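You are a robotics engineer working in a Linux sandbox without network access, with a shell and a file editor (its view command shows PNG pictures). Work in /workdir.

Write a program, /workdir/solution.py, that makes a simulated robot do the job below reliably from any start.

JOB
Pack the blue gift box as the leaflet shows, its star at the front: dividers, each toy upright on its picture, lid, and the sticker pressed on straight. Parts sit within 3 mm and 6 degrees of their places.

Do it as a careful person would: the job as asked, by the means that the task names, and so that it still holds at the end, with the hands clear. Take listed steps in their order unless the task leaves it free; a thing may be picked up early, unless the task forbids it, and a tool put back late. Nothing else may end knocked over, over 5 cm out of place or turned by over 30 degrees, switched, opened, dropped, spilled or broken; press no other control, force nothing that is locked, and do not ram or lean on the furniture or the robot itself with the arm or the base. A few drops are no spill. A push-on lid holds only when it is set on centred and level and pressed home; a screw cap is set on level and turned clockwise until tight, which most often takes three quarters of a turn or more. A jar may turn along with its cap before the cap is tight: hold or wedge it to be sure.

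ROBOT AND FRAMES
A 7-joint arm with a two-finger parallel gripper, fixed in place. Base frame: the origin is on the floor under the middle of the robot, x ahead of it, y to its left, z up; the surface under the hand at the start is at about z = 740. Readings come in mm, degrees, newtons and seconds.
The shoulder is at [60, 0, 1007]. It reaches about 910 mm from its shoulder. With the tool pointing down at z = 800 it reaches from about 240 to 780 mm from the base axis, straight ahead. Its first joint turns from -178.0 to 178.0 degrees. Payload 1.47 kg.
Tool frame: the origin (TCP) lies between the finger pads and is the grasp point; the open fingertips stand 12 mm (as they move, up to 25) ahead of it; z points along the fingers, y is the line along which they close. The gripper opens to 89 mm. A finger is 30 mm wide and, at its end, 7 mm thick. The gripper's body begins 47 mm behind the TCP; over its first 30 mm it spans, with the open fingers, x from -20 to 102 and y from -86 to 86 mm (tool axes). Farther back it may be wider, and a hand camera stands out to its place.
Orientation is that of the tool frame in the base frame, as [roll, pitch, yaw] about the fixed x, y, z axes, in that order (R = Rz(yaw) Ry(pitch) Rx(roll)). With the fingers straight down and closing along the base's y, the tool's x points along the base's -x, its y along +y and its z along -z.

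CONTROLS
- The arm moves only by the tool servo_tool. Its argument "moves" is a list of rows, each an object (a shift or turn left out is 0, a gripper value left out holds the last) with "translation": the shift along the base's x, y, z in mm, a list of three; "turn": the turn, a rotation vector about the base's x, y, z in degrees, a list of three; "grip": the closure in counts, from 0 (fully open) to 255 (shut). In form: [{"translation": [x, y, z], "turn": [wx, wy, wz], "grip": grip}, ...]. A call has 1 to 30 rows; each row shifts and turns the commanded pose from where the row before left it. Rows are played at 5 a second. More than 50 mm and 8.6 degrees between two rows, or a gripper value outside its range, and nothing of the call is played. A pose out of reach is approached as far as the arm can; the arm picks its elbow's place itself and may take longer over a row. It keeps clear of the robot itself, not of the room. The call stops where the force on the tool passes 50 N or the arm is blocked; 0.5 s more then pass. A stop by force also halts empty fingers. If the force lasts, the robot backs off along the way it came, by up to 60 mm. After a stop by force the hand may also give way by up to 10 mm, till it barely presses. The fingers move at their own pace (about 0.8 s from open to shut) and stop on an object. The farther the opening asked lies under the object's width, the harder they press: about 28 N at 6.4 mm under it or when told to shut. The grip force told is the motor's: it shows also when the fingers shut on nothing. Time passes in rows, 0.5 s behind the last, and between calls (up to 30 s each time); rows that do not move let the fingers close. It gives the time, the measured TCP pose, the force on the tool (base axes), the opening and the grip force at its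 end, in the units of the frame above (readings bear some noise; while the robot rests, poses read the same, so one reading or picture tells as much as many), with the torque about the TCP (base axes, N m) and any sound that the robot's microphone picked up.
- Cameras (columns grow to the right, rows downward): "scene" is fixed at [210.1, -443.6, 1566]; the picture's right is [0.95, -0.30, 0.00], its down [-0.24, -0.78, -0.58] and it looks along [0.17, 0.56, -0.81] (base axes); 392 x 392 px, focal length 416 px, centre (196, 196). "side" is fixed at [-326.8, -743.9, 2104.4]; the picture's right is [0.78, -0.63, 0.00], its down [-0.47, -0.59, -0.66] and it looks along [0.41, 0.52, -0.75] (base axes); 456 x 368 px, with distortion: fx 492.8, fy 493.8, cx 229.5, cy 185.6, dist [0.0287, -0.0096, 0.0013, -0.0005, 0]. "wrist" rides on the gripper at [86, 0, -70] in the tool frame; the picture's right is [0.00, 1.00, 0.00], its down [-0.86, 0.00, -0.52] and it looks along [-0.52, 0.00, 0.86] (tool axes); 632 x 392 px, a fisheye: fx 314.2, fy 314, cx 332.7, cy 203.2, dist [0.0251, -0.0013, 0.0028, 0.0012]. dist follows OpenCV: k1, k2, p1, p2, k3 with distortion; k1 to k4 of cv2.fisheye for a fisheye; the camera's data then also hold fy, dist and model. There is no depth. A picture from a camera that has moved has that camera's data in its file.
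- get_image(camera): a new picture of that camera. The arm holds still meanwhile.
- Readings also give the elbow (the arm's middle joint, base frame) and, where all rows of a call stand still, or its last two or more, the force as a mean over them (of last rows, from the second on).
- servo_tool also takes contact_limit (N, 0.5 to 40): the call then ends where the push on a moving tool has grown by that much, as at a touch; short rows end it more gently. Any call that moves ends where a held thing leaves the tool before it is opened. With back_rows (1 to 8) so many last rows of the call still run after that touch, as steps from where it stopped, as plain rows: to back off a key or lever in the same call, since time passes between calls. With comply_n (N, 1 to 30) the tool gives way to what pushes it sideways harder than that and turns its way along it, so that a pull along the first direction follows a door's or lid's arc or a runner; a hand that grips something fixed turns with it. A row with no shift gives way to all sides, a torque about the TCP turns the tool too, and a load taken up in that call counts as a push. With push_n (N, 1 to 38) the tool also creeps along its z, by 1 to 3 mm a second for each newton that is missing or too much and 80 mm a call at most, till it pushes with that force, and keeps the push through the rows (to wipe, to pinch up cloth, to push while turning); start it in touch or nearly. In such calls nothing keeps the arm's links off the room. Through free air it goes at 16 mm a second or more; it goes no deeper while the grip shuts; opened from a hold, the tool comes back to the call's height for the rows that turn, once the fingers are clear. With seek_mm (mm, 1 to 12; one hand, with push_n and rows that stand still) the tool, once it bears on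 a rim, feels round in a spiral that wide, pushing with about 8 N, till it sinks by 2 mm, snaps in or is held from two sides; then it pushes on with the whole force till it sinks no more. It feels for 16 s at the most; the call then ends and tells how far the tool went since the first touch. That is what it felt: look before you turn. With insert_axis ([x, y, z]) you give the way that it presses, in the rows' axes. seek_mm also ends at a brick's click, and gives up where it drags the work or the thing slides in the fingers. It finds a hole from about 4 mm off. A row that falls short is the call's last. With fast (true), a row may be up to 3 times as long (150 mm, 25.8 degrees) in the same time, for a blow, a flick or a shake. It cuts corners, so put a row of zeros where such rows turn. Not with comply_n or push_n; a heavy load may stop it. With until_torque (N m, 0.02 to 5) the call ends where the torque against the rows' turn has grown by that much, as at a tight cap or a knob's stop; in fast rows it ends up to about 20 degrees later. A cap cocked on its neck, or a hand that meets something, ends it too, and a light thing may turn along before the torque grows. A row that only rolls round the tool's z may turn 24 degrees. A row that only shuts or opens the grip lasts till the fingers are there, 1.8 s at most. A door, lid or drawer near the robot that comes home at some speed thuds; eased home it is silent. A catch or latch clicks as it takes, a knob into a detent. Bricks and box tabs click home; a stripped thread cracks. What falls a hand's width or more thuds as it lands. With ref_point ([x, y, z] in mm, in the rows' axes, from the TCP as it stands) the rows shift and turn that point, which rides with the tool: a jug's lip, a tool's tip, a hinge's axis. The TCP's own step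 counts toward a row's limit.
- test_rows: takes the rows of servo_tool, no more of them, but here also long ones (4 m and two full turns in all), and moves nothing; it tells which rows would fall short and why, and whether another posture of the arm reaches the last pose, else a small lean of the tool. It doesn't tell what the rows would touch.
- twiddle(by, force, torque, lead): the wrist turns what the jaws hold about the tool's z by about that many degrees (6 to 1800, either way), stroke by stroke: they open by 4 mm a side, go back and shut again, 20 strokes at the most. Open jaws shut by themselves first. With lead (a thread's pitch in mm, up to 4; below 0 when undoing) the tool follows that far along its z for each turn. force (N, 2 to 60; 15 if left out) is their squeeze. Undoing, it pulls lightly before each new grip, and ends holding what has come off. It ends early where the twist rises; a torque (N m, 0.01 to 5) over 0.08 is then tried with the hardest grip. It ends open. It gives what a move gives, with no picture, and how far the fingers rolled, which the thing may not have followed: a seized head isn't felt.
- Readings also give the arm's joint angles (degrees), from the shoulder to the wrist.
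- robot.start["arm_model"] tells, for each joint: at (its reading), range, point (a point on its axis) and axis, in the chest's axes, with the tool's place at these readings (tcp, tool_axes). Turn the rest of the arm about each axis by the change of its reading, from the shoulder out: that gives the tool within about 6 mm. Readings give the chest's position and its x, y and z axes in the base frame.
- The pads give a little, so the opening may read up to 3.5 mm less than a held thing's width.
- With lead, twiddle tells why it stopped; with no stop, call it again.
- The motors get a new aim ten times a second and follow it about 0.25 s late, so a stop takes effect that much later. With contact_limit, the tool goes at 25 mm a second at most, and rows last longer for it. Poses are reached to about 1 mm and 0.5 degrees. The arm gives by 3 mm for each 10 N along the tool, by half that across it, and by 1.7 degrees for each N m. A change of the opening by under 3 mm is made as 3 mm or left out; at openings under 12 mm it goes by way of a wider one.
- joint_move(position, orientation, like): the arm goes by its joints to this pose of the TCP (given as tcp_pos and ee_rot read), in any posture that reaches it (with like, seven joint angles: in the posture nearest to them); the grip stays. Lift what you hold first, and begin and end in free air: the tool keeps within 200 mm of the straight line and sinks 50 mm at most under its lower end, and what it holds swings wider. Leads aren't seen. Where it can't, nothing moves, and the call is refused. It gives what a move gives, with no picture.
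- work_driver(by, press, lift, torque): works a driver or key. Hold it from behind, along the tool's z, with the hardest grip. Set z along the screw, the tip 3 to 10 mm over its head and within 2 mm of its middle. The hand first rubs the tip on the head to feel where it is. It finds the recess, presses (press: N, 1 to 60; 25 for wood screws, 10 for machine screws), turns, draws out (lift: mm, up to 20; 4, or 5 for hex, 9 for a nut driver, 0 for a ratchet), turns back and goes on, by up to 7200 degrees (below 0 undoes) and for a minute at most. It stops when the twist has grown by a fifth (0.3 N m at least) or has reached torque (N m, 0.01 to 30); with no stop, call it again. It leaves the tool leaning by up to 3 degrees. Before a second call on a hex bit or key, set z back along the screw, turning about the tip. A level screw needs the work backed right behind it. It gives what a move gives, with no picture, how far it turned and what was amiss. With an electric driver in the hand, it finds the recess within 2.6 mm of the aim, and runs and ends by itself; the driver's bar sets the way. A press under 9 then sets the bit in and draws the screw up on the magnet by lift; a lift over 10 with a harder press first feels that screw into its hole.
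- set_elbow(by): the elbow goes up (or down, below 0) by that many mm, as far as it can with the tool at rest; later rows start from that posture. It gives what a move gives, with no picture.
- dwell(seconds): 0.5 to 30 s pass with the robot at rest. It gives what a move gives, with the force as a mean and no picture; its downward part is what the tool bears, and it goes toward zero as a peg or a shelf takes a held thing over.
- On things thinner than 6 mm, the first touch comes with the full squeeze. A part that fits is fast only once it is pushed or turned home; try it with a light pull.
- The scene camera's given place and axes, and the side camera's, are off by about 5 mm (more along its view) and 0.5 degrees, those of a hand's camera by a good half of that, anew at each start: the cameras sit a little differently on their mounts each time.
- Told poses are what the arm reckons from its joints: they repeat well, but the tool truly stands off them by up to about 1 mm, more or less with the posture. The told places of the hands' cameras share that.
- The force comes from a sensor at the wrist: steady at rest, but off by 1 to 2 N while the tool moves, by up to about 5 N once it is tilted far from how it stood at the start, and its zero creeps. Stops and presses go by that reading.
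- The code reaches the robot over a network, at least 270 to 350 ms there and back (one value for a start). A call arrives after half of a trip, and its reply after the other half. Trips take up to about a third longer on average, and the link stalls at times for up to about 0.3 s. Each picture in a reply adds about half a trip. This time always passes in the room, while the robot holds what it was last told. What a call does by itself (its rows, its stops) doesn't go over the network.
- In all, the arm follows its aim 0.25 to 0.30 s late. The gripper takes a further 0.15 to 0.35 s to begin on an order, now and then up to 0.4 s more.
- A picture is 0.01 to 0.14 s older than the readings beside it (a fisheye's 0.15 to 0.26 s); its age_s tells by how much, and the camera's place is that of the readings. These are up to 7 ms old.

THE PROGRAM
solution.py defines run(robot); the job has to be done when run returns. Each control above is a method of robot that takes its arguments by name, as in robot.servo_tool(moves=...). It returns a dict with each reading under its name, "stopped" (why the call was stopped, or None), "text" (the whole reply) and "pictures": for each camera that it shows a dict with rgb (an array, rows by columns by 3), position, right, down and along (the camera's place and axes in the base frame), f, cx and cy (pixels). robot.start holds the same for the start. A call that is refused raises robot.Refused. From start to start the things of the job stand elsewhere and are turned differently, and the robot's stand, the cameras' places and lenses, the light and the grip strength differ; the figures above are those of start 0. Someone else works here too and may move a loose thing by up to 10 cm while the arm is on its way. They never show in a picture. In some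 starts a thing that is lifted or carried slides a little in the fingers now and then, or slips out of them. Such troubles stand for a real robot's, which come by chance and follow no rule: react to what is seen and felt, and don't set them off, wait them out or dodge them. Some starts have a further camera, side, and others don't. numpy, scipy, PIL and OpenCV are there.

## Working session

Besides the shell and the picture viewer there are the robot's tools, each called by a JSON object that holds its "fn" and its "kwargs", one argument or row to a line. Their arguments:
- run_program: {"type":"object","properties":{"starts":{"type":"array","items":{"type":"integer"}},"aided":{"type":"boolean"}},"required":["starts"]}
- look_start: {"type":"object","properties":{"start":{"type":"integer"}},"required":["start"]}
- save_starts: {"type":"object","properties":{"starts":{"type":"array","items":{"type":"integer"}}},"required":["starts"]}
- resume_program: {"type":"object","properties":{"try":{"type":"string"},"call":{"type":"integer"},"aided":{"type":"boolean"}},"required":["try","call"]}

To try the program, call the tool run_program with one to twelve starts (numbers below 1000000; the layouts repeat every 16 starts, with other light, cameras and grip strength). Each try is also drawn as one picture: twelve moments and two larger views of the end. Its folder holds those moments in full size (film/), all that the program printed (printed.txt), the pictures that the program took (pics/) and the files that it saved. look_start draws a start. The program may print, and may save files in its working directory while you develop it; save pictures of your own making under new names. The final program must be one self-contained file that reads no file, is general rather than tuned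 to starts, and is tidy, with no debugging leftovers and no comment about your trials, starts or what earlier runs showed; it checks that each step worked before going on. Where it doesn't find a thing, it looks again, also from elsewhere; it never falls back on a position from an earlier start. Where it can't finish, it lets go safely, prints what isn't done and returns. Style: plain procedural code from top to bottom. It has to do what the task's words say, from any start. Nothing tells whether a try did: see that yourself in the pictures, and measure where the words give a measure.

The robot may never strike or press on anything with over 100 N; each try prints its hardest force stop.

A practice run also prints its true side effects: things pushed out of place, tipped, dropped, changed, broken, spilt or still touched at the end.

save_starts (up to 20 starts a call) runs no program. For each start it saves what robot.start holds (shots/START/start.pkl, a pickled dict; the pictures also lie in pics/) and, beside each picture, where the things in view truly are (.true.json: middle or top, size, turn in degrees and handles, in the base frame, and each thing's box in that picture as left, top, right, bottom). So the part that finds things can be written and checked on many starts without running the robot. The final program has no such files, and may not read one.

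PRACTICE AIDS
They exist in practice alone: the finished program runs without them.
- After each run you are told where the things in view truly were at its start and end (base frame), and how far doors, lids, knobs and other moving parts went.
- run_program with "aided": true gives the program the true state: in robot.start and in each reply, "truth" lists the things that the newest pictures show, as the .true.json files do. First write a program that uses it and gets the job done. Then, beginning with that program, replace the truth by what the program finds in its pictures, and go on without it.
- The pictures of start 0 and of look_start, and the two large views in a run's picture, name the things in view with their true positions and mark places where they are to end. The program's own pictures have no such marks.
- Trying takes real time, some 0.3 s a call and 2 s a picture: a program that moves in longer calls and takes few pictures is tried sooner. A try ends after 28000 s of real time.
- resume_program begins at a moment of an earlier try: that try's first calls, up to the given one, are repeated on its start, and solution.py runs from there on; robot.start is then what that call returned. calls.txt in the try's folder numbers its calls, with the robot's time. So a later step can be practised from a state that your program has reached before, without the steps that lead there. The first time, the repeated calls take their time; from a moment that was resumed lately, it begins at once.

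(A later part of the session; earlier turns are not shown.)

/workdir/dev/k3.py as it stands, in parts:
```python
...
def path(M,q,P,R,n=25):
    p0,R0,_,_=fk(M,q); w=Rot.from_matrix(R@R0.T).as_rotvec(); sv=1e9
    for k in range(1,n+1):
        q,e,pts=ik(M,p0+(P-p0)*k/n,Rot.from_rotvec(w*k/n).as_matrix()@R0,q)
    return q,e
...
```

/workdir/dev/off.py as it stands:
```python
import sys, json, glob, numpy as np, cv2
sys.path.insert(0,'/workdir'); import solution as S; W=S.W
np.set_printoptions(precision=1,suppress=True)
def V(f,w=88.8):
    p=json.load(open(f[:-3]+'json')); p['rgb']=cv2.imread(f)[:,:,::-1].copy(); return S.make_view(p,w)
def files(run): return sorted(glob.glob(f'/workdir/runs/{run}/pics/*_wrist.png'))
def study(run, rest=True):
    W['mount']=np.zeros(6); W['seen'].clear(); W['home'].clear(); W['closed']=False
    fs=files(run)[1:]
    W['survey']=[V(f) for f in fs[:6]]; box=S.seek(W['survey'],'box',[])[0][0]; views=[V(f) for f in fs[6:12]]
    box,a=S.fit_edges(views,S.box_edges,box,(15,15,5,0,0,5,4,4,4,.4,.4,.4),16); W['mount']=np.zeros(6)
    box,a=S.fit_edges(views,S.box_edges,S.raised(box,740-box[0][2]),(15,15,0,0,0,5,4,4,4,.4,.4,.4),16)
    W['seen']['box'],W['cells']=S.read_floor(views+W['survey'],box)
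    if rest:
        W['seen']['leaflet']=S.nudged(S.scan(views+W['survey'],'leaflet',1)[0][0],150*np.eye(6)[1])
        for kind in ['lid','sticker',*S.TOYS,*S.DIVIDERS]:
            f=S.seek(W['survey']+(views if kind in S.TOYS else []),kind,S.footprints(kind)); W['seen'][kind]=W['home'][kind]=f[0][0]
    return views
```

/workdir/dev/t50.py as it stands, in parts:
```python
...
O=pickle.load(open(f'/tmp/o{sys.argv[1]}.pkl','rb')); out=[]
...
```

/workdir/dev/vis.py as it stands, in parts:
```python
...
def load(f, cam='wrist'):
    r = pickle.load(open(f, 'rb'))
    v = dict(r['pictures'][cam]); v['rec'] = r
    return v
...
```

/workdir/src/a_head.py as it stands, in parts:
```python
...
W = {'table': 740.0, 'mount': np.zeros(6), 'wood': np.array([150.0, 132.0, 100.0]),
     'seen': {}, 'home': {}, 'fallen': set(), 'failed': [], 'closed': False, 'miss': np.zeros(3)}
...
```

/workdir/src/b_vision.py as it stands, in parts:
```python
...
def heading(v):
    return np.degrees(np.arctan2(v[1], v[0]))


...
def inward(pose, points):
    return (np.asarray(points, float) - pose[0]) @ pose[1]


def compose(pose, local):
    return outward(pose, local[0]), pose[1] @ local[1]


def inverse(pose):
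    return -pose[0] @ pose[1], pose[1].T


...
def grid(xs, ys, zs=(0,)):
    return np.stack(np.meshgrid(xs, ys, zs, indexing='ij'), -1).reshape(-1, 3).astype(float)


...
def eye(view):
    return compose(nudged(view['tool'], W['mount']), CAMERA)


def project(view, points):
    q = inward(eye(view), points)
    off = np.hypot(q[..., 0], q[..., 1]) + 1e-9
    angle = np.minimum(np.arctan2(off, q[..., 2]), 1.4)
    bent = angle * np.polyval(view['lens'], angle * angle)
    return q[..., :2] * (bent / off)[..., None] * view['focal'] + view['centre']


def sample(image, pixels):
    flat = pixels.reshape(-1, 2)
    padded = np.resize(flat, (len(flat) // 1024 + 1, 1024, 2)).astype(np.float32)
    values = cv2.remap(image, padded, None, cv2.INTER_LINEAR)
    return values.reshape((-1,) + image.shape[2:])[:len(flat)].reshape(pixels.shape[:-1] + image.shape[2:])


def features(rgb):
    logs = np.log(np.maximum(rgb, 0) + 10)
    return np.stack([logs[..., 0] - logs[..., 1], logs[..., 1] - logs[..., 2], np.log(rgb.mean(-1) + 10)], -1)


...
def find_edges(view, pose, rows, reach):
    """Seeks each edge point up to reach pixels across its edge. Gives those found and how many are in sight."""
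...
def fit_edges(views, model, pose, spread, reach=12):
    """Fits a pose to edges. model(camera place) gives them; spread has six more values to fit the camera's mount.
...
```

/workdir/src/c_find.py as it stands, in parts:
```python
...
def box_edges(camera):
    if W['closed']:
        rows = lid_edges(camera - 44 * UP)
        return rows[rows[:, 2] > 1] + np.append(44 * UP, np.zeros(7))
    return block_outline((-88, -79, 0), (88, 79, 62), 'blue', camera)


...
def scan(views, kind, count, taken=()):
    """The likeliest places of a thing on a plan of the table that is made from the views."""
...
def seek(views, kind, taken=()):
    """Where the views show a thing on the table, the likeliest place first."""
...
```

{"fn": "run_program", "kwargs": {
  "starts": [1056,1057,1058,1059,1060,1061,1062,1063]
}}

```text
start 1056: the program ran to its end; ended at 979 s after 545 calls; force stops 0; side effects: none; picture: runs/113_start1056/film.png
truly, at the start (base frame, mm): toy gift box middle [479.0, 163.0, 771.0], turned -89.0 degrees; long divider middle [356.0, 451.0, 763.0], turned -77.0 degrees; short divider middle [323.0, 444.0, 763.0], turned -77.0 degrees; long divider middle [423.0, 466.0, 763.0], turned -77.0 degrees; short divider middle [390.0, 459.0, 763.0], turned -77.0 degrees; wooden skittle middle [333.0, -241.0, 766.0], turned -172.0 degrees; wooden tree middle [415.0, -26.0, 766.0], turned -120.0 degrees; wooden rocket middle [562.0, -111.0, 766.0], turned -168.0 degrees; wooden bell middle [590.0, 23.0, 766.0], turned 13.0 degrees; wooden lighthouse middle [356.0, 197.0, 766.0], turned 69.0 degrees; wooden toadstool middle [279.0, 25.0, 766.0], turned -101.0 degrees; wooden drum middle [290.0, 252.0, 763.0], turned -27.0 degrees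; wooden cupcake middle [349.0, 280.0, 766.0], turned -160.0 degrees; wooden tower middle [391.0, -210.0, 766.0], turned -69.0 degrees; ribboned lid middle [547.0, 405.0, 762.0], turned -90.0 degrees; gift sticker middle [610.0, -116.0, 816.0], turned -96.0 degrees
truly, at the end (base frame, mm): toy gift box middle [485.0, 171.0, 771.0], turned -89.0 degrees; long divider middle [509.0, 172.0, 762.0], turned -89.0 degrees; short divider middle [485.0, 143.0, 762.0], turned -179.0 degrees; long divider middle [460.0, 171.0, 762.0], turned -89.0 degrees; short divider middle [484.0, 199.0, 762.0], turned -179.0 degrees; wooden skittle middle [533.0, 228.0, 770.0], turned -126.0 degrees; wooden tree middle [534.0, 173.0, 770.0], turned -120.0 degrees; wooden rocket middle [535.0, 118.0, 770.0], turned -152.0 degrees; wooden bell middle [484.0, 226.0, 770.0], turned 12.0 degrees; wooden lighthouse middle [483.0, 171.0, 770.0], turned 39.0 degrees; wooden toadstool middle [485.0, 116.0, 770.0], turned 6.0 degrees; wooden drum middle [434.0, 225.0, 767.0], turned -73.0 degrees; wooden cupcake middle [435.0, 171.0, 770.0], turned 155.0 degrees; wooden tower middle [434.0, 115.0, 770.0], turned -39.0 degrees; ribboned lid middle [485.0, 171.0, 806.0], turned -89.0 degrees; gift sticker middle [439.0, 118.0, 805.0], turned -89.0 degrees
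The gift box is packed.

start 1057: the program ran to its end; ended at 1318 s after 716 calls; force stops 0; side effects: none; picture: runs/113_start1057/film.png
truly, at the start (base frame, mm): toy gift box middle [442.0, 187.0, 771.0], turned -75.0 degrees; long divider middle [303.0, 417.0, 763.0], turned -95.0 degrees; short divider middle [269.0, 420.0, 763.0], turned -95.0 degrees; long divider middle [370.0, 411.0, 763.0], turned -95.0 degrees; short divider middle [337.0, 414.0, 763.0], turned -95.0 degrees; wooden skittle middle [379.0, -6.0, 766.0], turned 26.0 degrees; wooden tree middle [453.0, -229.0, 766.0], turned 25.0 degrees; wooden rocket middle [211.0, 285.0, 766.0], turned -143.0 degrees; wooden bell middle [296.0, 58.0, 766.0], turned -89.0 degrees; wooden lighthouse middle [284.0, 258.0, 766.0], turned 53.0 degrees; wooden toadstool middle [248.0, 174.0, 766.0], turned 85.0 degrees; wooden drum middle [302.0, -101.0, 763.0], turned -166.0 degrees; wooden cupcake middle [375.0, -146.0, 766.0], turned 30.0 degrees; wooden tower middle [519.0, 23.0, 766.0], turned -21.0 degrees; ribboned lid middle [496.0, 420.0, 762.0], turned -89.0 degrees; gift sticker middle [478.0, -115.0, 816.0], turned -75.0 degrees
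truly, at the end (base frame, mm): toy gift box middle [446.0, 197.0, 771.0], turned -74.0 degrees; long divider middle [469.0, 204.0, 762.0], turned -74.0 degrees; short divider middle [438.0, 224.0, 762.0], turned -164.0 degrees; long divider middle [422.0, 191.0, 762.0], turned -74.0 degrees; short divider middle [453.0, 171.0, 762.0], turned -164.0 degrees; wooden skittle middle [479.0, 264.0, 770.0], turned 42.0 degrees; wooden tree middle [494.0, 212.0, 770.0], turned 70.0 degrees; wooden rocket middle [507.0, 158.0, 770.0], turned 172.0 degrees; wooden bell middle [432.0, 252.0, 770.0], turned 1.0 degrees; wooden lighthouse middle [445.0, 197.0, 770.0], turned 23.0 degrees; wooden toadstool middle [461.0, 144.0, 770.0], turned 145.0 degrees; wooden drum middle [385.0, 239.0, 767.0], turned 22.0 degrees; wooden cupcake middle [397.0, 184.0, 770.0], turned 75.0 degrees; wooden tower middle [413.0, 131.0, 770.0], turned -6.0 degrees; ribboned lid middle [446.0, 198.0, 806.0], turned -74.0 degrees; gift sticker middle [415.0, 134.0, 805.0], turned -74.0 degrees
The gift box is packed.

start 1058: the program ran to its end; ended at 1310 s after 693 calls; force stops 0; side effects: none; picture: runs/113_start1058/film.png
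truly, at the start (base frame, mm): toy gift box middle [251.0, 545.0, 771.0], turned -51.0 degrees; long divider middle [14.0, 604.0, 763.0], turned -48.0 degrees; short divider middle [-11.0, 582.0, 763.0], turned -48.0 degrees; long divider middle [65.0, 650.0, 763.0], turned -48.0 degrees; short divider middle [39.0, 627.0, 763.0], turned -48.0 degrees; wooden skittle middle [481.0, 356.0, 766.0], turned 91.0 degrees; wooden tree middle [306.0, 380.0, 766.0], turned -129.0 degrees; wooden rocket middle [424.0, 163.0, 766.0], turned -35.0 degrees; wooden bell middle [421.0, 558.0, 766.0], turned -173.0 degrees; wooden lighthouse middle [311.0, 671.0, 766.0], turned -41.0 degrees; wooden toadstool middle [479.0, 261.0, 766.0], turned 160.0 degrees; wooden drum middle [376.0, 477.0, 763.0], turned -106.0 degrees; wooden cupcake middle [340.0, 301.0, 766.0], turned 135.0 degrees; wooden tower middle [510.0, 153.0, 766.0], turned 159.0 degrees; ribboned lid middle [153.0, 749.0, 762.0], turned -48.0 degrees; gift sticker middle [517.0, 441.0, 816.0], turned -75.0 degrees
truly, at the end (base frame, mm): toy gift box middle [249.0, 559.0, 771.0], turned -51.0 degrees; long divider middle [230.0, 544.0, 762.0], turned -51.0 degrees; short divider middle [232.0, 580.0, 762.0], turned -141.0 degrees; long divider middle [268.0, 574.0, 762.0], turned -51.0 degrees; short divider middle [266.0, 538.0, 762.0], turned -141.0 degrees; wooden skittle middle [252.0, 633.0, 770.0], turned 91.0 degrees; wooden tree middle [287.0, 590.0, 770.0], turned -144.0 degrees; wooden rocket middle [321.0, 549.0, 770.0], turned -21.0 degrees; wooden bell middle [215.0, 603.0, 770.0], turned -173.0 degrees; wooden lighthouse middle [248.0, 559.0, 770.0], turned -131.0 degrees; wooden toadstool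 middle [284.0, 515.0, 770.0], turned -96.0 degrees; wooden drum middle [176.0, 570.0, 767.0], turned -120.0 degrees; wooden cupcake middle [211.0, 529.0, 770.0], turned 120.0 degrees; wooden tower middle [245.0, 484.0, 770.0], turned -58.0 degrees; ribboned lid middle [249.0, 559.0, 806.0], turned -51.0 degrees; gift sticker middle [244.0, 488.0, 805.0], turned -51.0 degrees
The gift box is packed.

start 1059: the program ran to its end; ended at 953 s after 521 calls; force stops 0; side effects: none; picture: runs/113_start1059/film.png
truly, at the start (base frame, mm): toy gift box middle [274.0, 552.0, 771.0], turned -44.0 degrees; long divider middle [35.0, 600.0, 763.0], turned -54.0 degrees; short divider middle [8.0, 580.0, 763.0], turned -54.0 degrees; long divider middle [90.0, 640.0, 763.0], turned -54.0 degrees; short divider middle [63.0, 620.0, 763.0], turned -54.0 degrees; wooden skittle middle [88.0, 474.0, 766.0], turned -151.0 degrees; wooden tree middle [351.0, 375.0, 766.0], turned -34.0 degrees; wooden rocket middle [452.0, 528.0, 766.0], turned -142.0 degrees; wooden bell middle [353.0, 205.0, 766.0], turned -49.0 degrees; wooden lighthouse middle [502.0, 358.0, 766.0], turned -20.0 degrees; wooden toadstool middle [255.0, 393.0, 766.0], turned 73.0 degrees; wooden drum middle [288.0, 307.0, 763.0], turned 162.0 degrees; wooden cupcake middle [136.0, 429.0, 766.0], turned -145.0 degrees; wooden tower middle [451.0, 428.0, 766.0], turned -115.0 degrees; ribboned lid middle [136.0, 779.0, 762.0], turned -45.0 degrees; gift sticker middle [562.0, 447.0, 816.0], turned -44.0 degrees
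truly, at the end (base frame, mm): toy gift box middle [329.0, 580.0, 771.0], turned -42.0 degrees; long divider middle [345.0, 598.0, 762.0], turned -42.0 degrees; short divider middle [308.0, 599.0, 762.0], turned -132.0 degrees; long divider middle [312.0, 562.0, 762.0], turned -42.0 degrees; short divider middle [349.0, 561.0, 762.0], turned -132.0 degrees; wooden skittle middle [316.0, 649.0, 770.0], turned 44.0 degrees; wooden tree middle [362.0, 618.0, 770.0], turned -38.0 degrees; wooden rocket middle [404.0, 580.0, 770.0], turned 56.0 degrees; wooden bell middle [353.0, 205.0, 766.0], turned -49.0 degrees; wooden lighthouse middle [502.0, 358.0, 766.0], turned -20.0 degrees; wooden toadstool middle [255.0, 393.0, 766.0], turned 73.0 degrees; wooden drum middle [288.0, 307.0, 763.0], turned 162.0 degrees; wooden cupcake middle [136.0, 429.0, 766.0], turned -145.0 degrees; wooden tower middle [451.0, 428.0, 766.0], turned -115.0 degrees; ribboned lid middle [136.0, 779.0, 762.0], turned -45.0 degrees; gift sticker middle [562.0, 447.0, 816.0], turned -44.0 degrees
Not done: toys, lid, sticker, because the fingers met something at the skittle.

start 1060: the program ran to its end; ended at 1156 s after 612 calls; force stops 0; side effects: none; picture: runs/113_start1060/film.png
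truly, at the start (base frame, mm): toy gift box middle [227.0, 522.0, 771.0], turned -51.0 degrees; long divider middle [-33.0, 567.0, 763.0], turned -40.0 degrees; short divider middle [-55.0, 541.0, 763.0], turned -40.0 degrees; long divider middle [11.0, 619.0, 763.0], turned -40.0 degrees; short divider middle [-11.0, 593.0, 763.0], turned -40.0 degrees; wooden skittle middle [398.0, 259.0, 766.0], turned 41.0 degrees; wooden tree middle [201.0, 360.0, 766.0], turned 143.0 degrees; wooden rocket middle [337.0, 158.0, 766.0], turned -87.0 degrees; wooden bell middle [121.0, 334.0, 766.0], turned -147.0 degrees; wooden lighthouse middle [333.0, 437.0, 766.0], turned -168.0 degrees; wooden toadstool middle [560.0, 287.0, 766.0], turned -120.0 degrees; wooden drum middle [97.0, 414.0, 763.0], turned 8.0 degrees; wooden cupcake middle [402.0, 525.0, 766.0], turned -117.0 degrees; wooden tower middle [209.0, 270.0, 766.0], turned 5.0 degrees; ribboned lid middle [106.0, 723.0, 762.0], turned -127.0 degrees; gift sticker middle [482.0, 404.0, 816.0], turned -51.0 degrees
truly, at the end (base frame, mm): toy gift box middle [230.0, 531.0, 771.0], turned -51.0 degrees; long divider middle [249.0, 546.0, 762.0], turned -51.0 degrees; short divider middle [247.0, 509.0, 762.0], turned -141.0 degrees; long divider middle [211.0, 516.0, 762.0], turned -51.0 degrees; short divider middle [213.0, 552.0, 762.0], turned -141.0 degrees; wooden skittle middle [234.0, 605.0, 770.0], turned 41.0 degrees; wooden tree middle [268.0, 562.0, 770.0], turned 118.0 degrees; wooden rocket middle [302.0, 517.0, 770.0], turned -76.0 degrees; wooden bell middle [197.0, 574.0, 770.0], turned -102.0 degrees; wooden lighthouse middle [230.0, 531.0, 770.0], turned 177.0 degrees; wooden toadstool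 middle [266.0, 488.0, 770.0], turned -15.0 degrees; wooden drum middle [157.0, 543.0, 767.0], turned -43.0 degrees; wooden cupcake middle [192.0, 501.0, 770.0], turned 138.0 degrees; wooden tower middle [226.0, 457.0, 770.0], turned -9.0 degrees; ribboned lid middle [230.0, 531.0, 806.0], turned -51.0 degrees; gift sticker middle [227.0, 461.0, 805.0], turned -51.0 degrees
The gift box is packed.

start 1061: the program ran to its end; ended at 1583 s after 807 calls; force stops 0; side effects: none; picture: runs/113_start1061/film.png
truly, at the start (base frame, mm): toy gift box middle [467.0, 298.0, 771.0], turned 27.0 degrees; long divider middle [336.0, 545.0, 763.0], turned -82.0 degrees; short divider middle [303.0, 541.0, 763.0], turned -82.0 degrees; long divider middle [404.0, 555.0, 763.0], turned -82.0 degrees; short divider middle [370.0, 550.0, 763.0], turned -82.0 degrees; wooden skittle middle [311.0, 49.0, 766.0], turned -20.0 degrees; wooden tree middle [563.0, 131.0, 766.0], turned 25.0 degrees; wooden rocket middle [424.0, -237.0, 766.0], turned 57.0 degrees; wooden bell middle [440.0, -128.0, 766.0], turned 49.0 degrees; wooden lighthouse middle [408.0, -48.0, 766.0], turned -63.0 degrees; wooden toadstool middle [353.0, -79.0, 766.0], turned 5.0 degrees; wooden drum middle [401.0, 49.0, 763.0], turned 157.0 degrees; wooden cupcake middle [302.0, 319.0, 766.0], turned 172.0 degrees; wooden tower middle [611.0, -121.0, 766.0], turned -111.0 degrees; ribboned lid middle [550.0, 531.0, 762.0], turned 85.0 degrees; gift sticker middle [509.0, 1.0, 816.0], turned -77.0 degrees
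truly, at the end (base frame, mm): toy gift box middle [470.0, 305.0, 771.0], turned 27.0 degrees; long divider middle [481.0, 284.0, 762.0], turned -153.0 degrees; short divider middle [446.0, 293.0, 762.0], turned -63.0 degrees; long divider middle [459.0, 328.0, 762.0], turned -153.0 degrees; short divider middle [495.0, 318.0, 762.0], turned -63.0 degrees; wooden skittle middle [398.0, 325.0, 770.0], turned 100.0 degrees; wooden tree middle [447.0, 349.0, 770.0], turned 130.0 degrees; wooden rocket middle [498.0, 375.0, 770.0], turned -153.0 degrees; wooden bell middle [422.0, 281.0, 770.0], turned 3.0 degrees; wooden lighthouse middle [471.0, 304.0, 770.0], turned 150.0 degrees; wooden toadstool middle [519.0, 330.0, 770.0], turned 51.0 degrees; wooden drum middle [443.0, 237.0, 767.0], turned -96.0 degrees; wooden cupcake middle [492.0, 262.0, 770.0], turned -127.0 degrees; wooden tower middle [542.0, 285.0, 770.0], turned 24.0 degrees; ribboned lid middle [470.0, 305.0, 806.0], turned 27.0 degrees; gift sticker middle [539.0, 288.0, 805.0], turned 27.0 degrees
The gift box is packed.

start 1062: the program ran to its end; ended at 679 s after 420 calls; force stops 0; side effects: none; picture: runs/113_start1062/film.png
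truly, at the start (base frame, mm): toy gift box middle [519.0, 231.0, 771.0], turned 179.0 degrees; long divider middle [394.0, 547.0, 763.0], turned -96.0 degrees; short divider middle [360.0, 551.0, 763.0], turned -96.0 degrees; long divider middle [461.0, 540.0, 763.0], turned -96.0 degrees; short divider middle [428.0, 543.0, 763.0], turned -96.0 degrees; wooden skittle middle [498.0, 93.0, 766.0], turned 59.0 degrees; wooden tree middle [448.0, -113.0, 766.0], turned 117.0 degrees; wooden rocket middle [654.0, 242.0, 766.0], turned -61.0 degrees; wooden bell middle [365.0, 170.0, 766.0], turned -152.0 degrees; wooden lighthouse middle [625.0, -72.0, 766.0], turned -131.0 degrees; wooden toadstool middle [387.0, 339.0, 766.0], turned 131.0 degrees; wooden drum middle [418.0, 33.0, 763.0], turned 119.0 degrees; wooden cupcake middle [529.0, 372.0, 766.0], turned 85.0 degrees; wooden tower middle [355.0, 37.0, 766.0], turned 40.0 degrees; ribboned lid middle [592.0, 531.0, 762.0], turned -87.0 degrees; gift sticker middle [621.0, 28.0, 816.0], turned -88.0 degrees
truly, at the end (base frame, mm): toy gift box middle [519.0, 231.0, 771.0], turned 179.0 degrees; long divider middle [394.0, 547.0, 763.0], turned -96.0 degrees; short divider middle [360.0, 551.0, 763.0], turned -96.0 degrees; long divider middle [461.0, 540.0, 763.0], turned -96.0 degrees; short divider middle [428.0, 543.0, 763.0], turned -96.0 degrees; wooden skittle middle [498.0, 93.0, 766.0], turned 59.0 degrees; wooden tree middle [448.0, -113.0, 766.0], turned 117.0 degrees; wooden rocket middle [654.0, 242.0, 766.0], turned -61.0 degrees; wooden bell middle [365.0, 170.0, 766.0], turned -152.0 degrees; wooden lighthouse middle [625.0, -72.0, 766.0], turned -131.0 degrees; wooden toadstool middle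 [387.0, 339.0, 766.0], turned 131.0 degrees; wooden drum middle [418.0, 33.0, 763.0], turned 119.0 degrees; wooden cupcake middle [529.0, 372.0, 766.0], turned 85.0 degrees; wooden tower middle [355.0, 37.0, 766.0], turned 40.0 degrees; ribboned lid middle [592.0, 531.0, 762.0], turned -87.0 degrees; gift sticker middle [621.0, 28.0, 816.0], turned -88.0 degrees
Not done: dividers, toys, lid, sticker, because the box was not found.

start 1063: the program ran to its end; ended at 958 s after 521 calls; force stops 0; side effects: none; picture: runs/113_start1063/film.png
truly, at the start (base frame, mm): toy gift box middle [441.0, 265.0, 771.0], turned -88.0 degrees; long divider middle [349.0, 466.0, 763.0], turned -86.0 degrees; short divider middle [315.0, 463.0, 763.0], turned -86.0 degrees; long divider middle [417.0, 471.0, 763.0], turned -86.0 degrees; short divider middle [383.0, 469.0, 763.0], turned -86.0 degrees; wooden skittle middle [601.0, 231.0, 766.0], turned 126.0 degrees; wooden tree middle [465.0, -116.0, 766.0], turned -129.0 degrees; wooden rocket middle [516.0, 64.0, 766.0], turned 150.0 degrees; wooden bell middle [306.0, 191.0, 766.0], turned -13.0 degrees; wooden lighthouse middle [372.0, 31.0, 766.0], turned 98.0 degrees; wooden toadstool middle [366.0, 131.0, 766.0], turned -144.0 degrees; wooden drum middle [436.0, 102.0, 763.0], turned -82.0 degrees; wooden cupcake middle [376.0, -34.0, 766.0], turned 170.0 degrees; wooden tower middle [512.0, -15.0, 766.0], turned -24.0 degrees; ribboned lid middle [545.0, 536.0, 762.0], turned -97.0 degrees; gift sticker middle [565.0, -20.0, 816.0], turned -85.0 degrees
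truly, at the end (base frame, mm): toy gift box middle [452.0, 274.0, 771.0], turned -88.0 degrees; long divider middle [476.0, 275.0, 762.0], turned -88.0 degrees; short divider middle [452.0, 247.0, 762.0], turned -178.0 degrees; long divider middle [427.0, 274.0, 762.0], turned -88.0 degrees; short divider middle [451.0, 302.0, 762.0], turned -178.0 degrees; wooden skittle middle [500.0, 332.0, 770.0], turned 36.0 degrees; wooden tree middle [501.0, 276.0, 770.0], turned -114.0 degrees; wooden rocket middle [503.0, 221.0, 770.0], turned 150.0 degrees; wooden bell middle [451.0, 329.0, 770.0], turned 47.0 degrees; wooden lighthouse middle [451.0, 275.0, 770.0], turned 98.0 degrees; wooden toadstool middle [455.0, 218.0, 770.0], turned -69.0 degrees; wooden drum middle [401.0, 328.0, 767.0], turned -97.0 degrees; wooden cupcake middle [404.0, 273.0, 770.0], turned -175.0 degrees; wooden tower middle [404.0, 218.0, 770.0], turned -25.0 degrees; ribboned lid middle [452.0, 274.0, 806.0], turned -88.0 degrees; gift sticker middle [406.0, 221.0, 805.0], turned -88.0 degrees
The gift box is packed.
```

```bash
cd /workdir && cat dev/mp.py; ls runs/113_start1062/pics/*wrist.png | wc -l; python3 dev/mp.py 113_start1062 4 0.55 1 2 3 4 5 6 7 8 9 10 11 12; cat > dev/b62.py <<'EOF'
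import sys; sys.path.insert(0,'/workdir/dev')
from off import *
W['mount']=np.zeros(6); W['closed']=False
fs=files('113_start1062')[1:]
W['survey']=[V(f) for f in fs[:6]]
print([(p[0],S.heading(p[1][:,0]),s) for p,s in S.scan(W['survey'],'box',3)])
F=S.seek(W['survey'],'box',[]); print([(p[0],S.heading(p[1][:,0]),s) for p,s in F])
views=[V(f) for f in fs[6:12]]
box,a=S.fit_edges(views,S.box_edges,F[0][0],(15,15,5,0,0,5,4,4,4,.4,.4,.4),16); print(box[0],S.heading(box[1][:,0]),a,W['mount'])
for v in views:
    hit=S.find_edges(v,box,S.box_edges(S.inward(box,S.eye(v)[0])),2); print(len(hit[0]),hit[3])
EOF
python3 dev/b62.py
```

```text
import cv2,numpy as np,sys,glob
fs=sorted(glob.glob(f'/workdir/runs/{sys.argv[1]}/pics/*_wrist.png'))
nc=int(sys.argv[2]); sc=float(sys.argv[3]); O=[]
for i in map(int,sys.argv[4:]):
    a=cv2.imread(fs[i]); cv2.putText(a,str(i),(40,40),0,1.2,(0,0,255),3); O.append(a)
while len(O)%nc: O.append(O[0]*0)
cv2.imwrite('/workdir/v/t.png',cv2.resize(np.vstack([np.hstack(O[i:i+nc]) for i in range(0,len(O),nc)]),None,fx=sc,fy=sc,interpolation=cv2.INTER_AREA))
133
[(array([ 891., -117.,  795.]), np.float64(89.99999999999999), np.float64(0.3555883765220642)), (array([ 885., -153.,  795.]), np.float64(89.99999999999999), np.float64(0.3504222631454468)), (array([891., -90., 795.]), np.float64(89.99999999999999), np.float64(0.3420228064060211))]
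[(array([ 891., -117.,  795.]), np.float64(89.99999999999999), np.float64(0.3555883765220642)), (array([ 885., -153.,  795.]), np.float64(89.99999999999999), np.float64(0.3504222631454468)), (array([891., -90., 795.]), np.float64(89.99999999999999), np.float64(0.3420228064060211))]
[ 891. -117.  795.] 89.99999999999999 0.0 [0. 0. 0. 0. 0. 0.]
0 161
0 72
0 62
0 81
0 160
0 164
```

View /workdir/v/t.png

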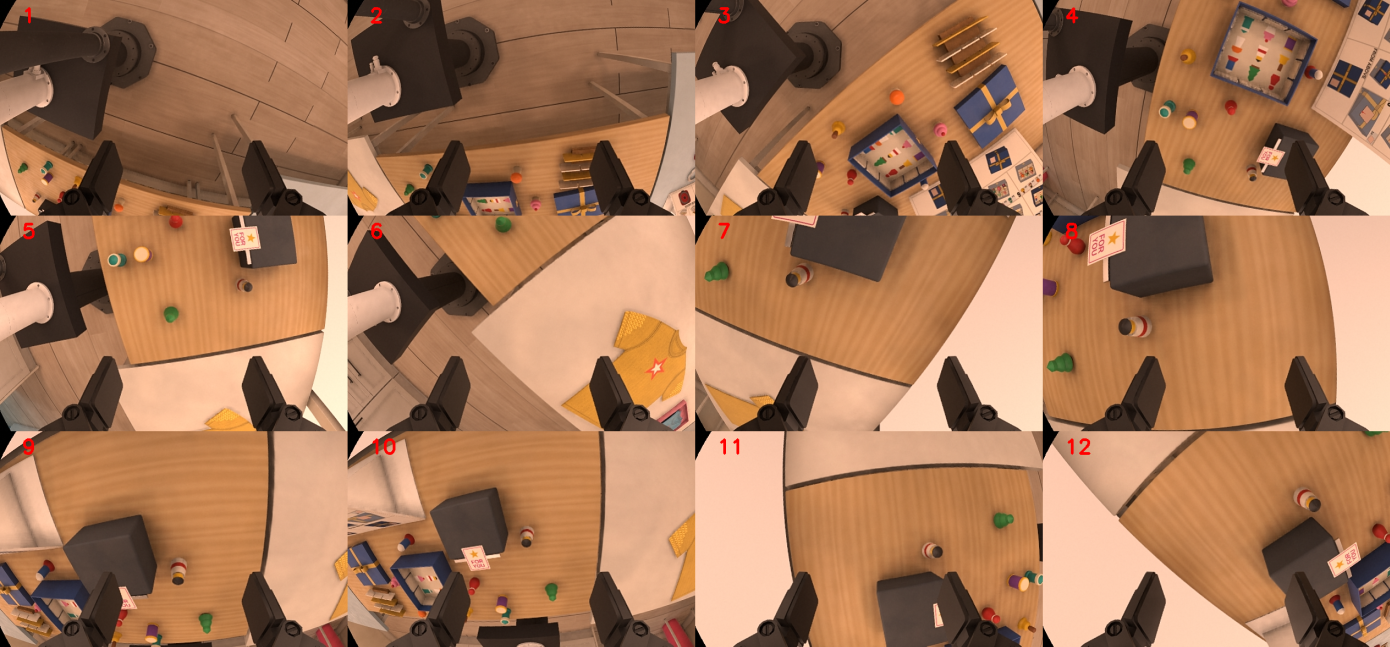

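```bash
cd /workdir && sed -n 10,57p src/a_head.py; sed -n '/^# -* pictures/,/^def edge(/p' src/b_vision.py | head -110; grep -n "^# ---" src/b_vision.py; grep -n "^def look" -A8 src/*.py
```

```text
import numpy as np
from scipy.optimize import linear_sum_assignment
from scipy.spatial.transform import Rotation

UP = np.array([0.0, 0.0, 1.0])
SHOULDER = np.array([60.0, 0.0, 1007.0])
CAMERA = np.array([86.2, 0.0, -70.25]), Rotation.from_euler('ZX', [90, -31.15], True).as_matrix()

# Colour classes: log(R/G), log(G/B) and log brightness against the table, then their spreads.
COLOURS = {
    'wood': (0.12, 0.27, 0.0, 0.04, 0.06, 0.35),
    'white': (0.0, 0.07, 0.25, 0.04, 0.07, 0.4),
    'dark': (-0.05, -0.05, -1.05, 0.07, 0.09, 0.35),
    'blue': (-0.26, -0.5, -0.45, 0.13, 0.15, 0.5),
    'yellow': (0.19, 1.0, 0.0, 0.06, 0.35, 0.45),
    'red': (0.98, 0.12, -0.5, 0.25, 0.12, 0.5),
    'green': (-0.65, 0.5, -0.5, 0.2, 0.12, 0.5),
    'teal': (-0.7, 0.02, -0.3, 0.25, 0.09, 0.5),
    'purple': (0.32, -0.44, -0.45, 0.09, 0.14, 0.4),
    'pink': (0.46, -0.2, 0.05, 0.12, 0.08, 0.4),
    'orange': (0.58, 0.72, -0.1, 0.1, 0.18, 0.4),
    'brown': (0.31, 0.35, -0.55, 0.06, 0.12, 0.35),
}
CLASS = {name: k for k, name in enumerate(COLOURS)}

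# Toys are turned shapes: (height, radius) along the outline and (upper height, colour) of the bands.
TOYS = {
    'skittle': ([(0, 11.8), (11, 15), (30.5, 7.5), (38, 7), (40, 8.2), (44, 8.7), (47.5, 7.8), (50, 5.4), (53, 1)],
                [(35, 'red'), (38.5, 'white'), (54, 'red')]),
    'tree': ([(0, 13.6), (6, 13.6), (6.1, 18), (20, 10.5), (21.5, 14.5), (34, 8.3), (36, 9), (45, 9), (53, 0.5)],
             [(6, 'brown'), (54, 'green')]),
    'rocket': ([(0, 17), (13, 11), (42, 11), (48, 7), (53, 1)],
               [(13, 'red'), (42, 'blue'), (54, 'white')]),
    'bell': ([(0, 18.5), (8, 13.5), (22, 11.5), (27, 6), (29, 5), (37, 6.3), (47, 6.3), (51, 3)],
             [(29, 'yellow'), (54, 'brown')]),
    'lighthouse': ([(0, 16), (35, 11), (35.1, 8.7), (45, 8.7), (45.1, 9.7), (52.5, 0.5)],
                   [(11.5, 'white'), (19.5, 'red'), (35.1, 'white'), (45, 'yellow'), (54, 'dark')]),
    'toadstool': ([(0, 12.5), (33, 8), (33.1, 16), (40, 16), (48.5, 8), (52, 1)],
                  [(33, 'white'), (54, 'orange')]),
    'drum': ([(0, 16), (5.5, 16), (5.6, 14.3), (40.5, 14.3), (40.6, 16), (45.3, 16), (45.4, 13.5), (46.3, 13.5)],
             [(5.5, 'yellow'), (40.5, 'purple'), (45.4, 'yellow'), (54, 'white')]),
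    'cupcake': ([(0, 12), (19.5, 16.5), (19.6, 17.3), (29.5, 16.7), (31, 12), (41, 10.5), (43.5, 4), (47, 4.8),
                 (52.5, 1)],
                [(19.5, 'white'), (44, 'pink'), (54, 'red')]),
    'tower': ([(0, 15.3), (6, 15.3), (8, 11.5), (36, 11.5), (36.1, 14), (45, 14), (45.1, 11), (53, 0.5)],
              [(36, 'teal'), (45.1, 'white'), (54, 'teal')]),
}
# Dividers: length, colour, and place in the box (x, y, yaw).
# ---------------------------------------------------------------- pictures

def eye(view):
    return compose(nudged(view['tool'], W['mount']), CAMERA)


def project(view, points):
    q = inward(eye(view), points)
    off = np.hypot(q[..., 0], q[..., 1]) + 1e-9
    angle = np.minimum(np.arctan2(off, q[..., 2]), 1.4)
    bent = angle * np.polyval(view['lens'], angle * angle)
    return q[..., :2] * (bent / off)[..., None] * view['focal'] + view['centre']


def sample(image, pixels):
    flat = pixels.reshape(-1, 2)
    padded = np.resize(flat, (len(flat) // 1024 + 1, 1024, 2)).astype(np.float32)
    values = cv2.remap(image, padded, None, cv2.INTER_LINEAR)
    return values.reshape((-1,) + image.shape[2:])[:len(flat)].reshape(pixels.shape[:-1] + image.shape[2:])


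def features(rgb):
    logs = np.log(np.maximum(rgb, 0) + 10)
    return np.stack([logs[..., 0] - logs[..., 1], logs[..., 1] - logs[..., 2], np.log(rgb.mean(-1) + 10)], -1)


def sharpened(rgb):
    """Gives each pixel the colour of its calmest neighbour, so that few mixed colours stay along the edges."""
    unrest = sum(cv2.Sobel(rgb, -1, k, 1 - k) ** 2 for k in (0, 1)).sum(-1)
    shifts = [(i, j) for i in (0, -1, 1) for j in (0, -1, 1)]
    calmest = np.argmin([np.roll(unrest, shift, (0, 1)) for shift in shifts], axis=0)
    return np.choose(calmest[..., None], [np.roll(rgb, shift, (0, 1)) for shift in shifts])


def make_view(picture, width):
    """A picture with its camera, a likelihood map for each colour class and a mask of what the fingers leave free."""
    axes = Rotation.from_matrix(np.array([picture['right'], picture['down'], picture['along']]).T).as_matrix()
    tool = compose((np.array(picture['position'], float), axes), inverse(CAMERA))
    view = {'tool': tool,
            'lens': np.append(np.array(picture['dist'][:4])[::-1], 1.0),
            'focal': np.array([picture['f'], picture['fy']]),
            'centre': np.array([picture['cx'], picture['cy']]) - 0.5}
    rgb = cv2.GaussianBlur(picture['rgb'].astype(np.float32), (0, 0), 0.6)
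    raw = features(rgb)
    wood = (abs(raw[..., 0] - 0.13) < 0.11) & (abs(raw[..., 1] - 0.31) < 0.13) & (rgb[..., 1] > 55)
    if wood.mean() > 0.03:
        W['wood'] = np.median(rgb[wood], axis=0)
    view['rgb'] = rgb * (np.array([150, 132, 100]) / W['wood']).astype(np.float32)
    seen = features(sharpened(view['rgb'])) - np.float32([0, 0, np.log(137)])
    table = np.float32(list(COLOURS.values()))
    odds = np.array([(1 + (((seen - row[:3]) / row[3:]) ** 2).sum(-1) / 5) ** -4 / row[3:].prod() ** 0.5
                     for row in table])
    free = np.ones(rgb.shape[:2], np.uint8)
    tip = tip_reach(width)
    for side in (-1, 1):
        for inner, outer, ahead in ((-0.5, 8.5, 0), (0, 14, 16), (0, 30, 36)):
            part = grid((-18, 17), side * (width / 2 + np.array([inner, outer])), (tip + 1 - ahead, -47))
            hull = cv2.convexHull(np.round(project(view, outward(tool, part))).astype(np.int32))
            cv2.fillConvexPoly(free, hull, 0)
    view['free'] = (free * (rgb.max(-1) > 4)).astype(np.float32)
    view['class'] = np.uint8(odds * (255 / odds.sum(0)) + 0.5)
    return view


def share(view, names):
    """How likely each pixel is to have one of these colours."""
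    return sum(view['class'][CLASS[name]] / np.float32(255) for name in names)


def chance(view, k, pixels):
    """How likely these pixels are to be of a colour class."""
    return sample(view['class'][k], pixels) / np.float32(255)


# ---------------------------------------------------------------- fitting edges

def edge(start, end, out, colour, step=4.0):
3:# ---------------------------------------------------------------- geometry
81:# ---------------------------------------------------------------- pictures
155:# ---------------------------------------------------------------- fitting edges
247:# ---------------------------------------------------------------- matching colours
src/d_move.py:179:def look(robot):
src/d_move.py-180-    return make_view(robot.get_image(camera='wrist')['pictures']['wrist'], ARM['width'])
src/d_move.py-181-
src/d_move.py-182-
src/d_move.py:183:def look_from(robot, pose):
src/d_move.py-184-    travel(robot, pose)
src/d_move.py-185-    return look(robot)
```

```bash
cd /workdir && grep -n "'wood'" src/*.py | cut -c1-170; cat > dev/wd.py <<'EOF'
import sys,os; sys.path.insert(0,'/workdir/dev')
from off import *
done={}
for d in sorted(glob.glob('/workdir/shots/*'))+sorted(glob.glob('/workdir/runs/*start*')):
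    s=int(d.split('start')[-1].split('/')[-1]); f=d+'/pics/000_wrist.png'
    if s in done or not os.path.exists(f): continue
    p=json.load(open(f[:-3]+'json')); rgb=cv2.imread(f)[:,:,::-1].astype(np.float32)
    axes=np.array([p['right'],p['down'],p['along']]).T
    tool=S.compose((np.array(p['position'],float),axes),S.inverse(S.CAMERA))
    v={'tool':tool,'lens':np.append(np.array(p['dist'][:4])[::-1],1.0),'focal':np.array([p['f'],p['fy']]),'centre':np.array([p['cx'],p['cy']])-.5}
    pts=S.grid(range(-250,251,5),range(-250,251,5),(740,))+[*tool[0][:2],0]
    c=S.sample(rgb,S.project(v,pts)); F=S.features(c)
    m=(F[:,1]>0.05)&(c[:,1]>45)&(F[:,0]>-0.15)&(F[:,1]<0.75)
    H,xe,ye=np.histogram2d(F[m,0],F[m,1],[np.arange(-.2,.8,.02)]*2); H=cv2.GaussianBlur(H,(0,0),1.2); i,j=np.unravel_index(H.argmax(),H.shape)
    k=m&(abs(F[:,0]-xe[i]-.01)<.06)&(abs(F[:,1]-ye[j]-.01)<.08)
    w=np.median(c[k],0); done[s]=(S.features(w),w,k.mean(),f)
A=np.array([[s,*v[0],v[2]] for s,v in done.items()]); np.set_printoptions(precision=2)
print(len(A)); print(np.percentile(A[:,1:],[0,2,10,50,90,98,100],axis=0))
for c in (1,2,3,4):
    o=A[np.argsort(A[:,c])]; print(c,[(int(r[0]),round(r[c],2)) for r in o[:4]],[(int(r[0]),round(r[c],2)) for r in o[-7:]])
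import pickle; pickle.dump(done,open('/tmp/wd.pkl','wb'))
EOF
python3 dev/wd.py | sed 's/np.float64//g'
```

```text
src/a_head.py:20:    'wood': (0.12, 0.27, 0.0, 0.04, 0.06, 0.35),
src/a_head.py:73:W = {'table': 740.0, 'mount': np.zeros(6), 'wood': np.array([150.0, 132.0, 100.0]),
src/b_vision.py:127:        W['wood'] = np.median(rgb[wood], axis=0)
src/b_vision.py:128:    view['rgb'] = rgb * (np.array([150, 132, 100]) / W['wood']).astype(np.float32)
src/c_find.py:90:                        (table, ['wood'], 0.8)]
src/c_find.py:100:    return 26, 1, terms + [(disc, colours, 0.6), (ring, colours, -0.6), (ring, ['wood'], 0.6)]
176
[[0.   0.07 4.47 0.23]
 [0.06 0.12 4.72 0.26]
 [0.09 0.23 4.83 0.32]
 [0.13 0.28 4.97 0.43]
 [0.17 0.33 5.11 0.54]
 [0.21 0.34 5.18 0.62]
 [0.41 0.46 5.26 0.65]]
1 [(13, (0.0)), (309, (0.03)), (1044, (0.05)), (131, (0.06))] [(299, (0.2)), (313, (0.21)), (261, (0.21)), (297, (0.21)), (1043, (0.22)), (333, (0.22)), (1062, (0.41))]
2 [(13, (0.07)), (263, (0.11)), (309, (0.12)), (286, (0.12))] [(1, (0.34)), (0, (0.34)), (297, (0.34)), (313, (0.35)), (333, (0.35)), (1037, (0.37)), (1062, (0.46))]
3 [(309, (4.47)), (1019, (4.52)), (143, (4.69)), (123, (4.71))] [(1010, (5.15)), (1048, (5.17)), (293, (5.18)), (295, (5.19)), (1060, (5.2)), (1052, (5.24)), (13, (5.26))]
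4 [(114, (0.23)), (1012, (0.23)), (276, (0.25)), (4, (0.26))] [(151, (0.6)), (300, (0.61)), (140, (0.62)), (156, (0.62)), (277, (0.63)), (1048, (0.64)), (119, (0.65))]
```

```bash
cd /workdir && python3 - <<'EOF'
import pickle,cv2,numpy as np
D=pickle.load(open('/tmp/wd.pkl','rb')); O=[]
for s in (13,309,1044,263,286,1019,333,1062,1046):
    a=cv2.imread(D[s][3]); cv2.putText(a,f'{s} {D[s][0].round(2)}',(40,40),0,1,(0,0,255),2); cv2.rectangle(a,(280,330),(350,390),tuple(map(float,D[s][1][::-1])),-1); O.append(a)
cv2.imwrite('v/t.png',cv2.resize(np.vstack([np.hstack(O[i:i+3]) for i in (0,3,6)]),None,fx=.6,fy=.6,interpolation=cv2.INTER_AREA))
EOF
```

```text
(no output)
```

View /workdir/v/t.png

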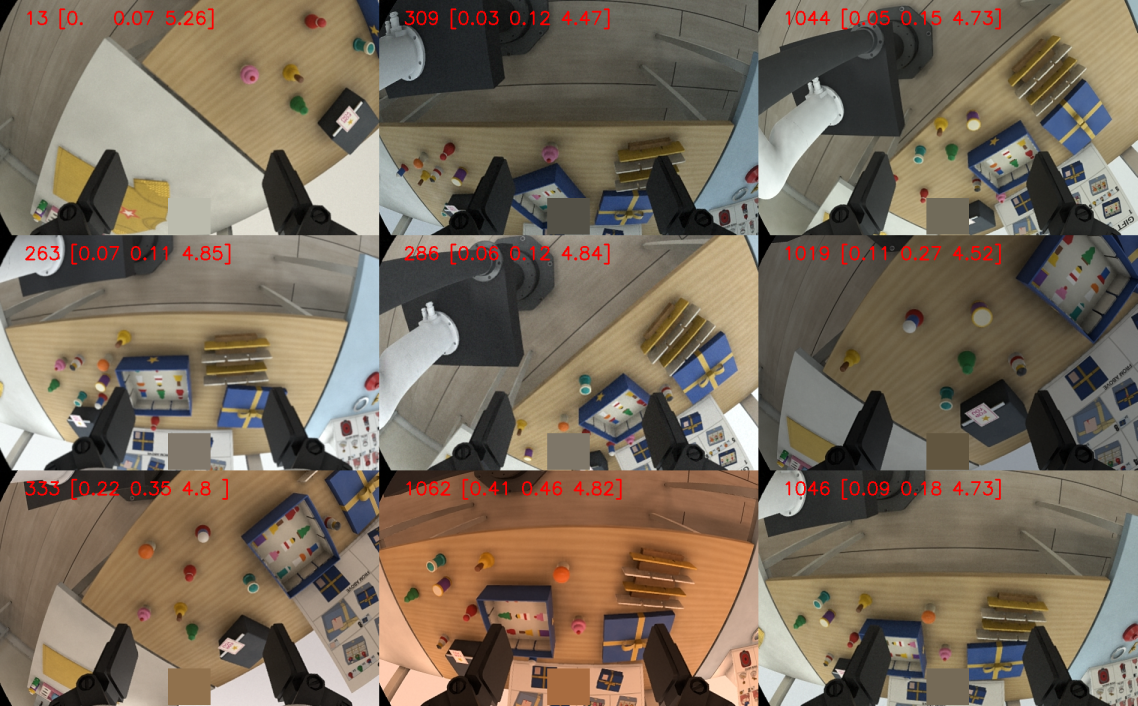

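```bash
cd /workdir && cat > dev/wd2.py <<'EOF'
import sys,os,pickle; sys.path.insert(0,'/workdir/dev')
from off import *
D=pickle.load(open('/tmp/wd.pkl','rb')); R=[]
for s,d in D.items():
    f=d[3]; W['wood']=np.array([150.,132,100]); v=V(f); rgb=cv2.GaussianBlur(cv2.imread(f)[:,:,::-1].astype(np.float32),(0,0),.6)
    fing=rgb[(v['free']==0)&(rgb.max(-1)>4)]; fing=fing[fing.mean(1)<np.percentile(fing.mean(1),70)]
    c=fing.mean(0); w=W['wood'] if s!=1062 else d[1]
    l=np.log(c); R.append([s,*S.features(w)[:2],l[0]-l[1],l[1]-l[2],c[1],w[1]])
R=np.array(R); np.set_printoptions(precision=2)
print(np.percentile(R[:,1:],[0,2,10,50,90,98,100],axis=0))
print(R[R[:,0]==1062], R[R[:,0]==333])
for k in (0,1):
    e=R[:,1+k]-R[:,3+k]; print(k,np.percentile(e,[0,2,10,50,90,98,100]),np.corrcoef(R[:,1+k],R[:,3+k])[0,1],np.polyfit(R[:,3+k],R[:,1+k],1))
EOF
python3 dev/wd2.py
```

```text
[[  0.06   0.23  -0.08  -0.04  28.05  85.69]
 [  0.07   0.23  -0.06  -0.02  35.83 112.06]
 [  0.1    0.25  -0.03  -0.    40.46 124.93]
 [  0.13   0.28   0.01   0.05  49.21 144.24]
 [  0.17   0.32   0.07   0.11  60.68 162.44]
 [  0.21   0.33   0.13   0.15  72.03 174.13]
 [  0.41   0.46   0.35   0.27  86.68 198.12]]
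[[1062.      0.41    0.46    0.35    0.27   33.83  107.96]] [[333.     0.22   0.31   0.15   0.18  44.13 112.12]]
0 [0.06 0.07 0.09 0.12 0.14 0.14 0.15] 0.9301723123315255 [0.7  0.12]
1 [0.08 0.13 0.19 0.24 0.26 0.28 0.29] 0.7016993447265293 [0.46 0.26]
```

```bash
cd /workdir && n=$(ls runs/113_start1059/pics/*wrist.png | wc -l); echo $n; sed -n '/^# -* toys/,/^# -* lid/p' src/e_steps.py; sed -n '/^def take(/,/^def let_go/p' src/e_steps.py
```

```text
79
# ---------------------------------------------------------------- toys

def find_toy(robot, kind):
    """Looks straight down on a toy. Gives the way from where it stands to its place in the box."""
    def stand(guess):
        tool = camera_at(guess[0], 210, pointing(heading(toy_grasp(kind, guess)[0][1][:, 1]) - 90, -15))
        return tool if stretch(tool) < 638 else camera_at(guess[0], 210, pointing(bearing(guess[0]) + 150, -15))

    pose, view = locate(robot, kind, stand, 60)
    if within_box(pose[0]) and not box_stayed(view):
        find_box(robot)
    W['seen'][kind] = pose
    return outward(W['seen']['box'], (*W['cells'][kind], 30)) - pose[0]


def toy_place(kind):
    """A toy's place in the box. The fingers close along a wall, and in a corner they lean away from the other."""
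    x, y = W['cells'][kind]
    place = in_box(x, y, 30, 0 if 76 - abs(y) > 85 - abs(x) else 90)
    lean = np.clip(toy_width(kind, GRIP_HEIGHT.get(kind, 37.5), 52) / 2 - 10.5, 0, 5) if x and y else 0
    axes = turn([0, -np.sign(x) * lean, 0])
    return place[0] - 26 * UP + 26 * axes[:, 2], axes @ place[1]


def check_toy(robot, kind):
    """Looks at a toy that was let go in its cell. A small miss, in the tool's axes, shifts the aim from then on."""
    W['seen'][kind] = compose(W['seen']['box'], (np.array([*W['cells'][kind], 30]), np.eye(3)))
    tool = pointing(heading(ARM['aim'][1][:, 1]) - 90)
    way = find_toy(robot, kind)
    if np.linalg.norm(way) < 4:
        W['miss'] -= 0.3 * way @ tool
    require(np.linalg.norm(way) < 2.3, f'the {kind} is not on its picture')


def pack_toy(robot, kind):
    if np.linalg.norm(find_toy(robot, kind)) < 2.3:
        return
    grasp, opening = toy_grasp(kind, W['seen'][kind])
    if clearance(grasp, opening, obstacles(kind, grasp[0])) < 1:
        shift_toy(robot, kind, W['seen'][kind])
        raise Trouble(f'the {kind} stood too close to something')
    open_to(robot, opening)
    take(robot, kind, *from_above(W['seen'][kind][0], grasp), 6)
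    LOAD['held'] = LOAD['held'][0] + W['miss'], LOAD['held'][1]
    place = toy_place(kind)
    for _ in range(2):
        line_up(robot, place, 85)
        move(robot, raised(goal(place), 62))
        height = sink(robot, goal(place))
        if height < 16:
            let_go(robot, 8)
            return check_toy(robot, kind)
        lift(robot, 70 - height, 10)
    raise Trouble(f'the {kind} would not go in')


# ---------------------------------------------------------------- lid
def take(robot, kind, pose, path, narrowest):
    seize(robot, kind, pose, path, narrowest)
    lift(robot, 30, 8)
    lift(robot, 52, 20)


def let_go(robot, wider):
```

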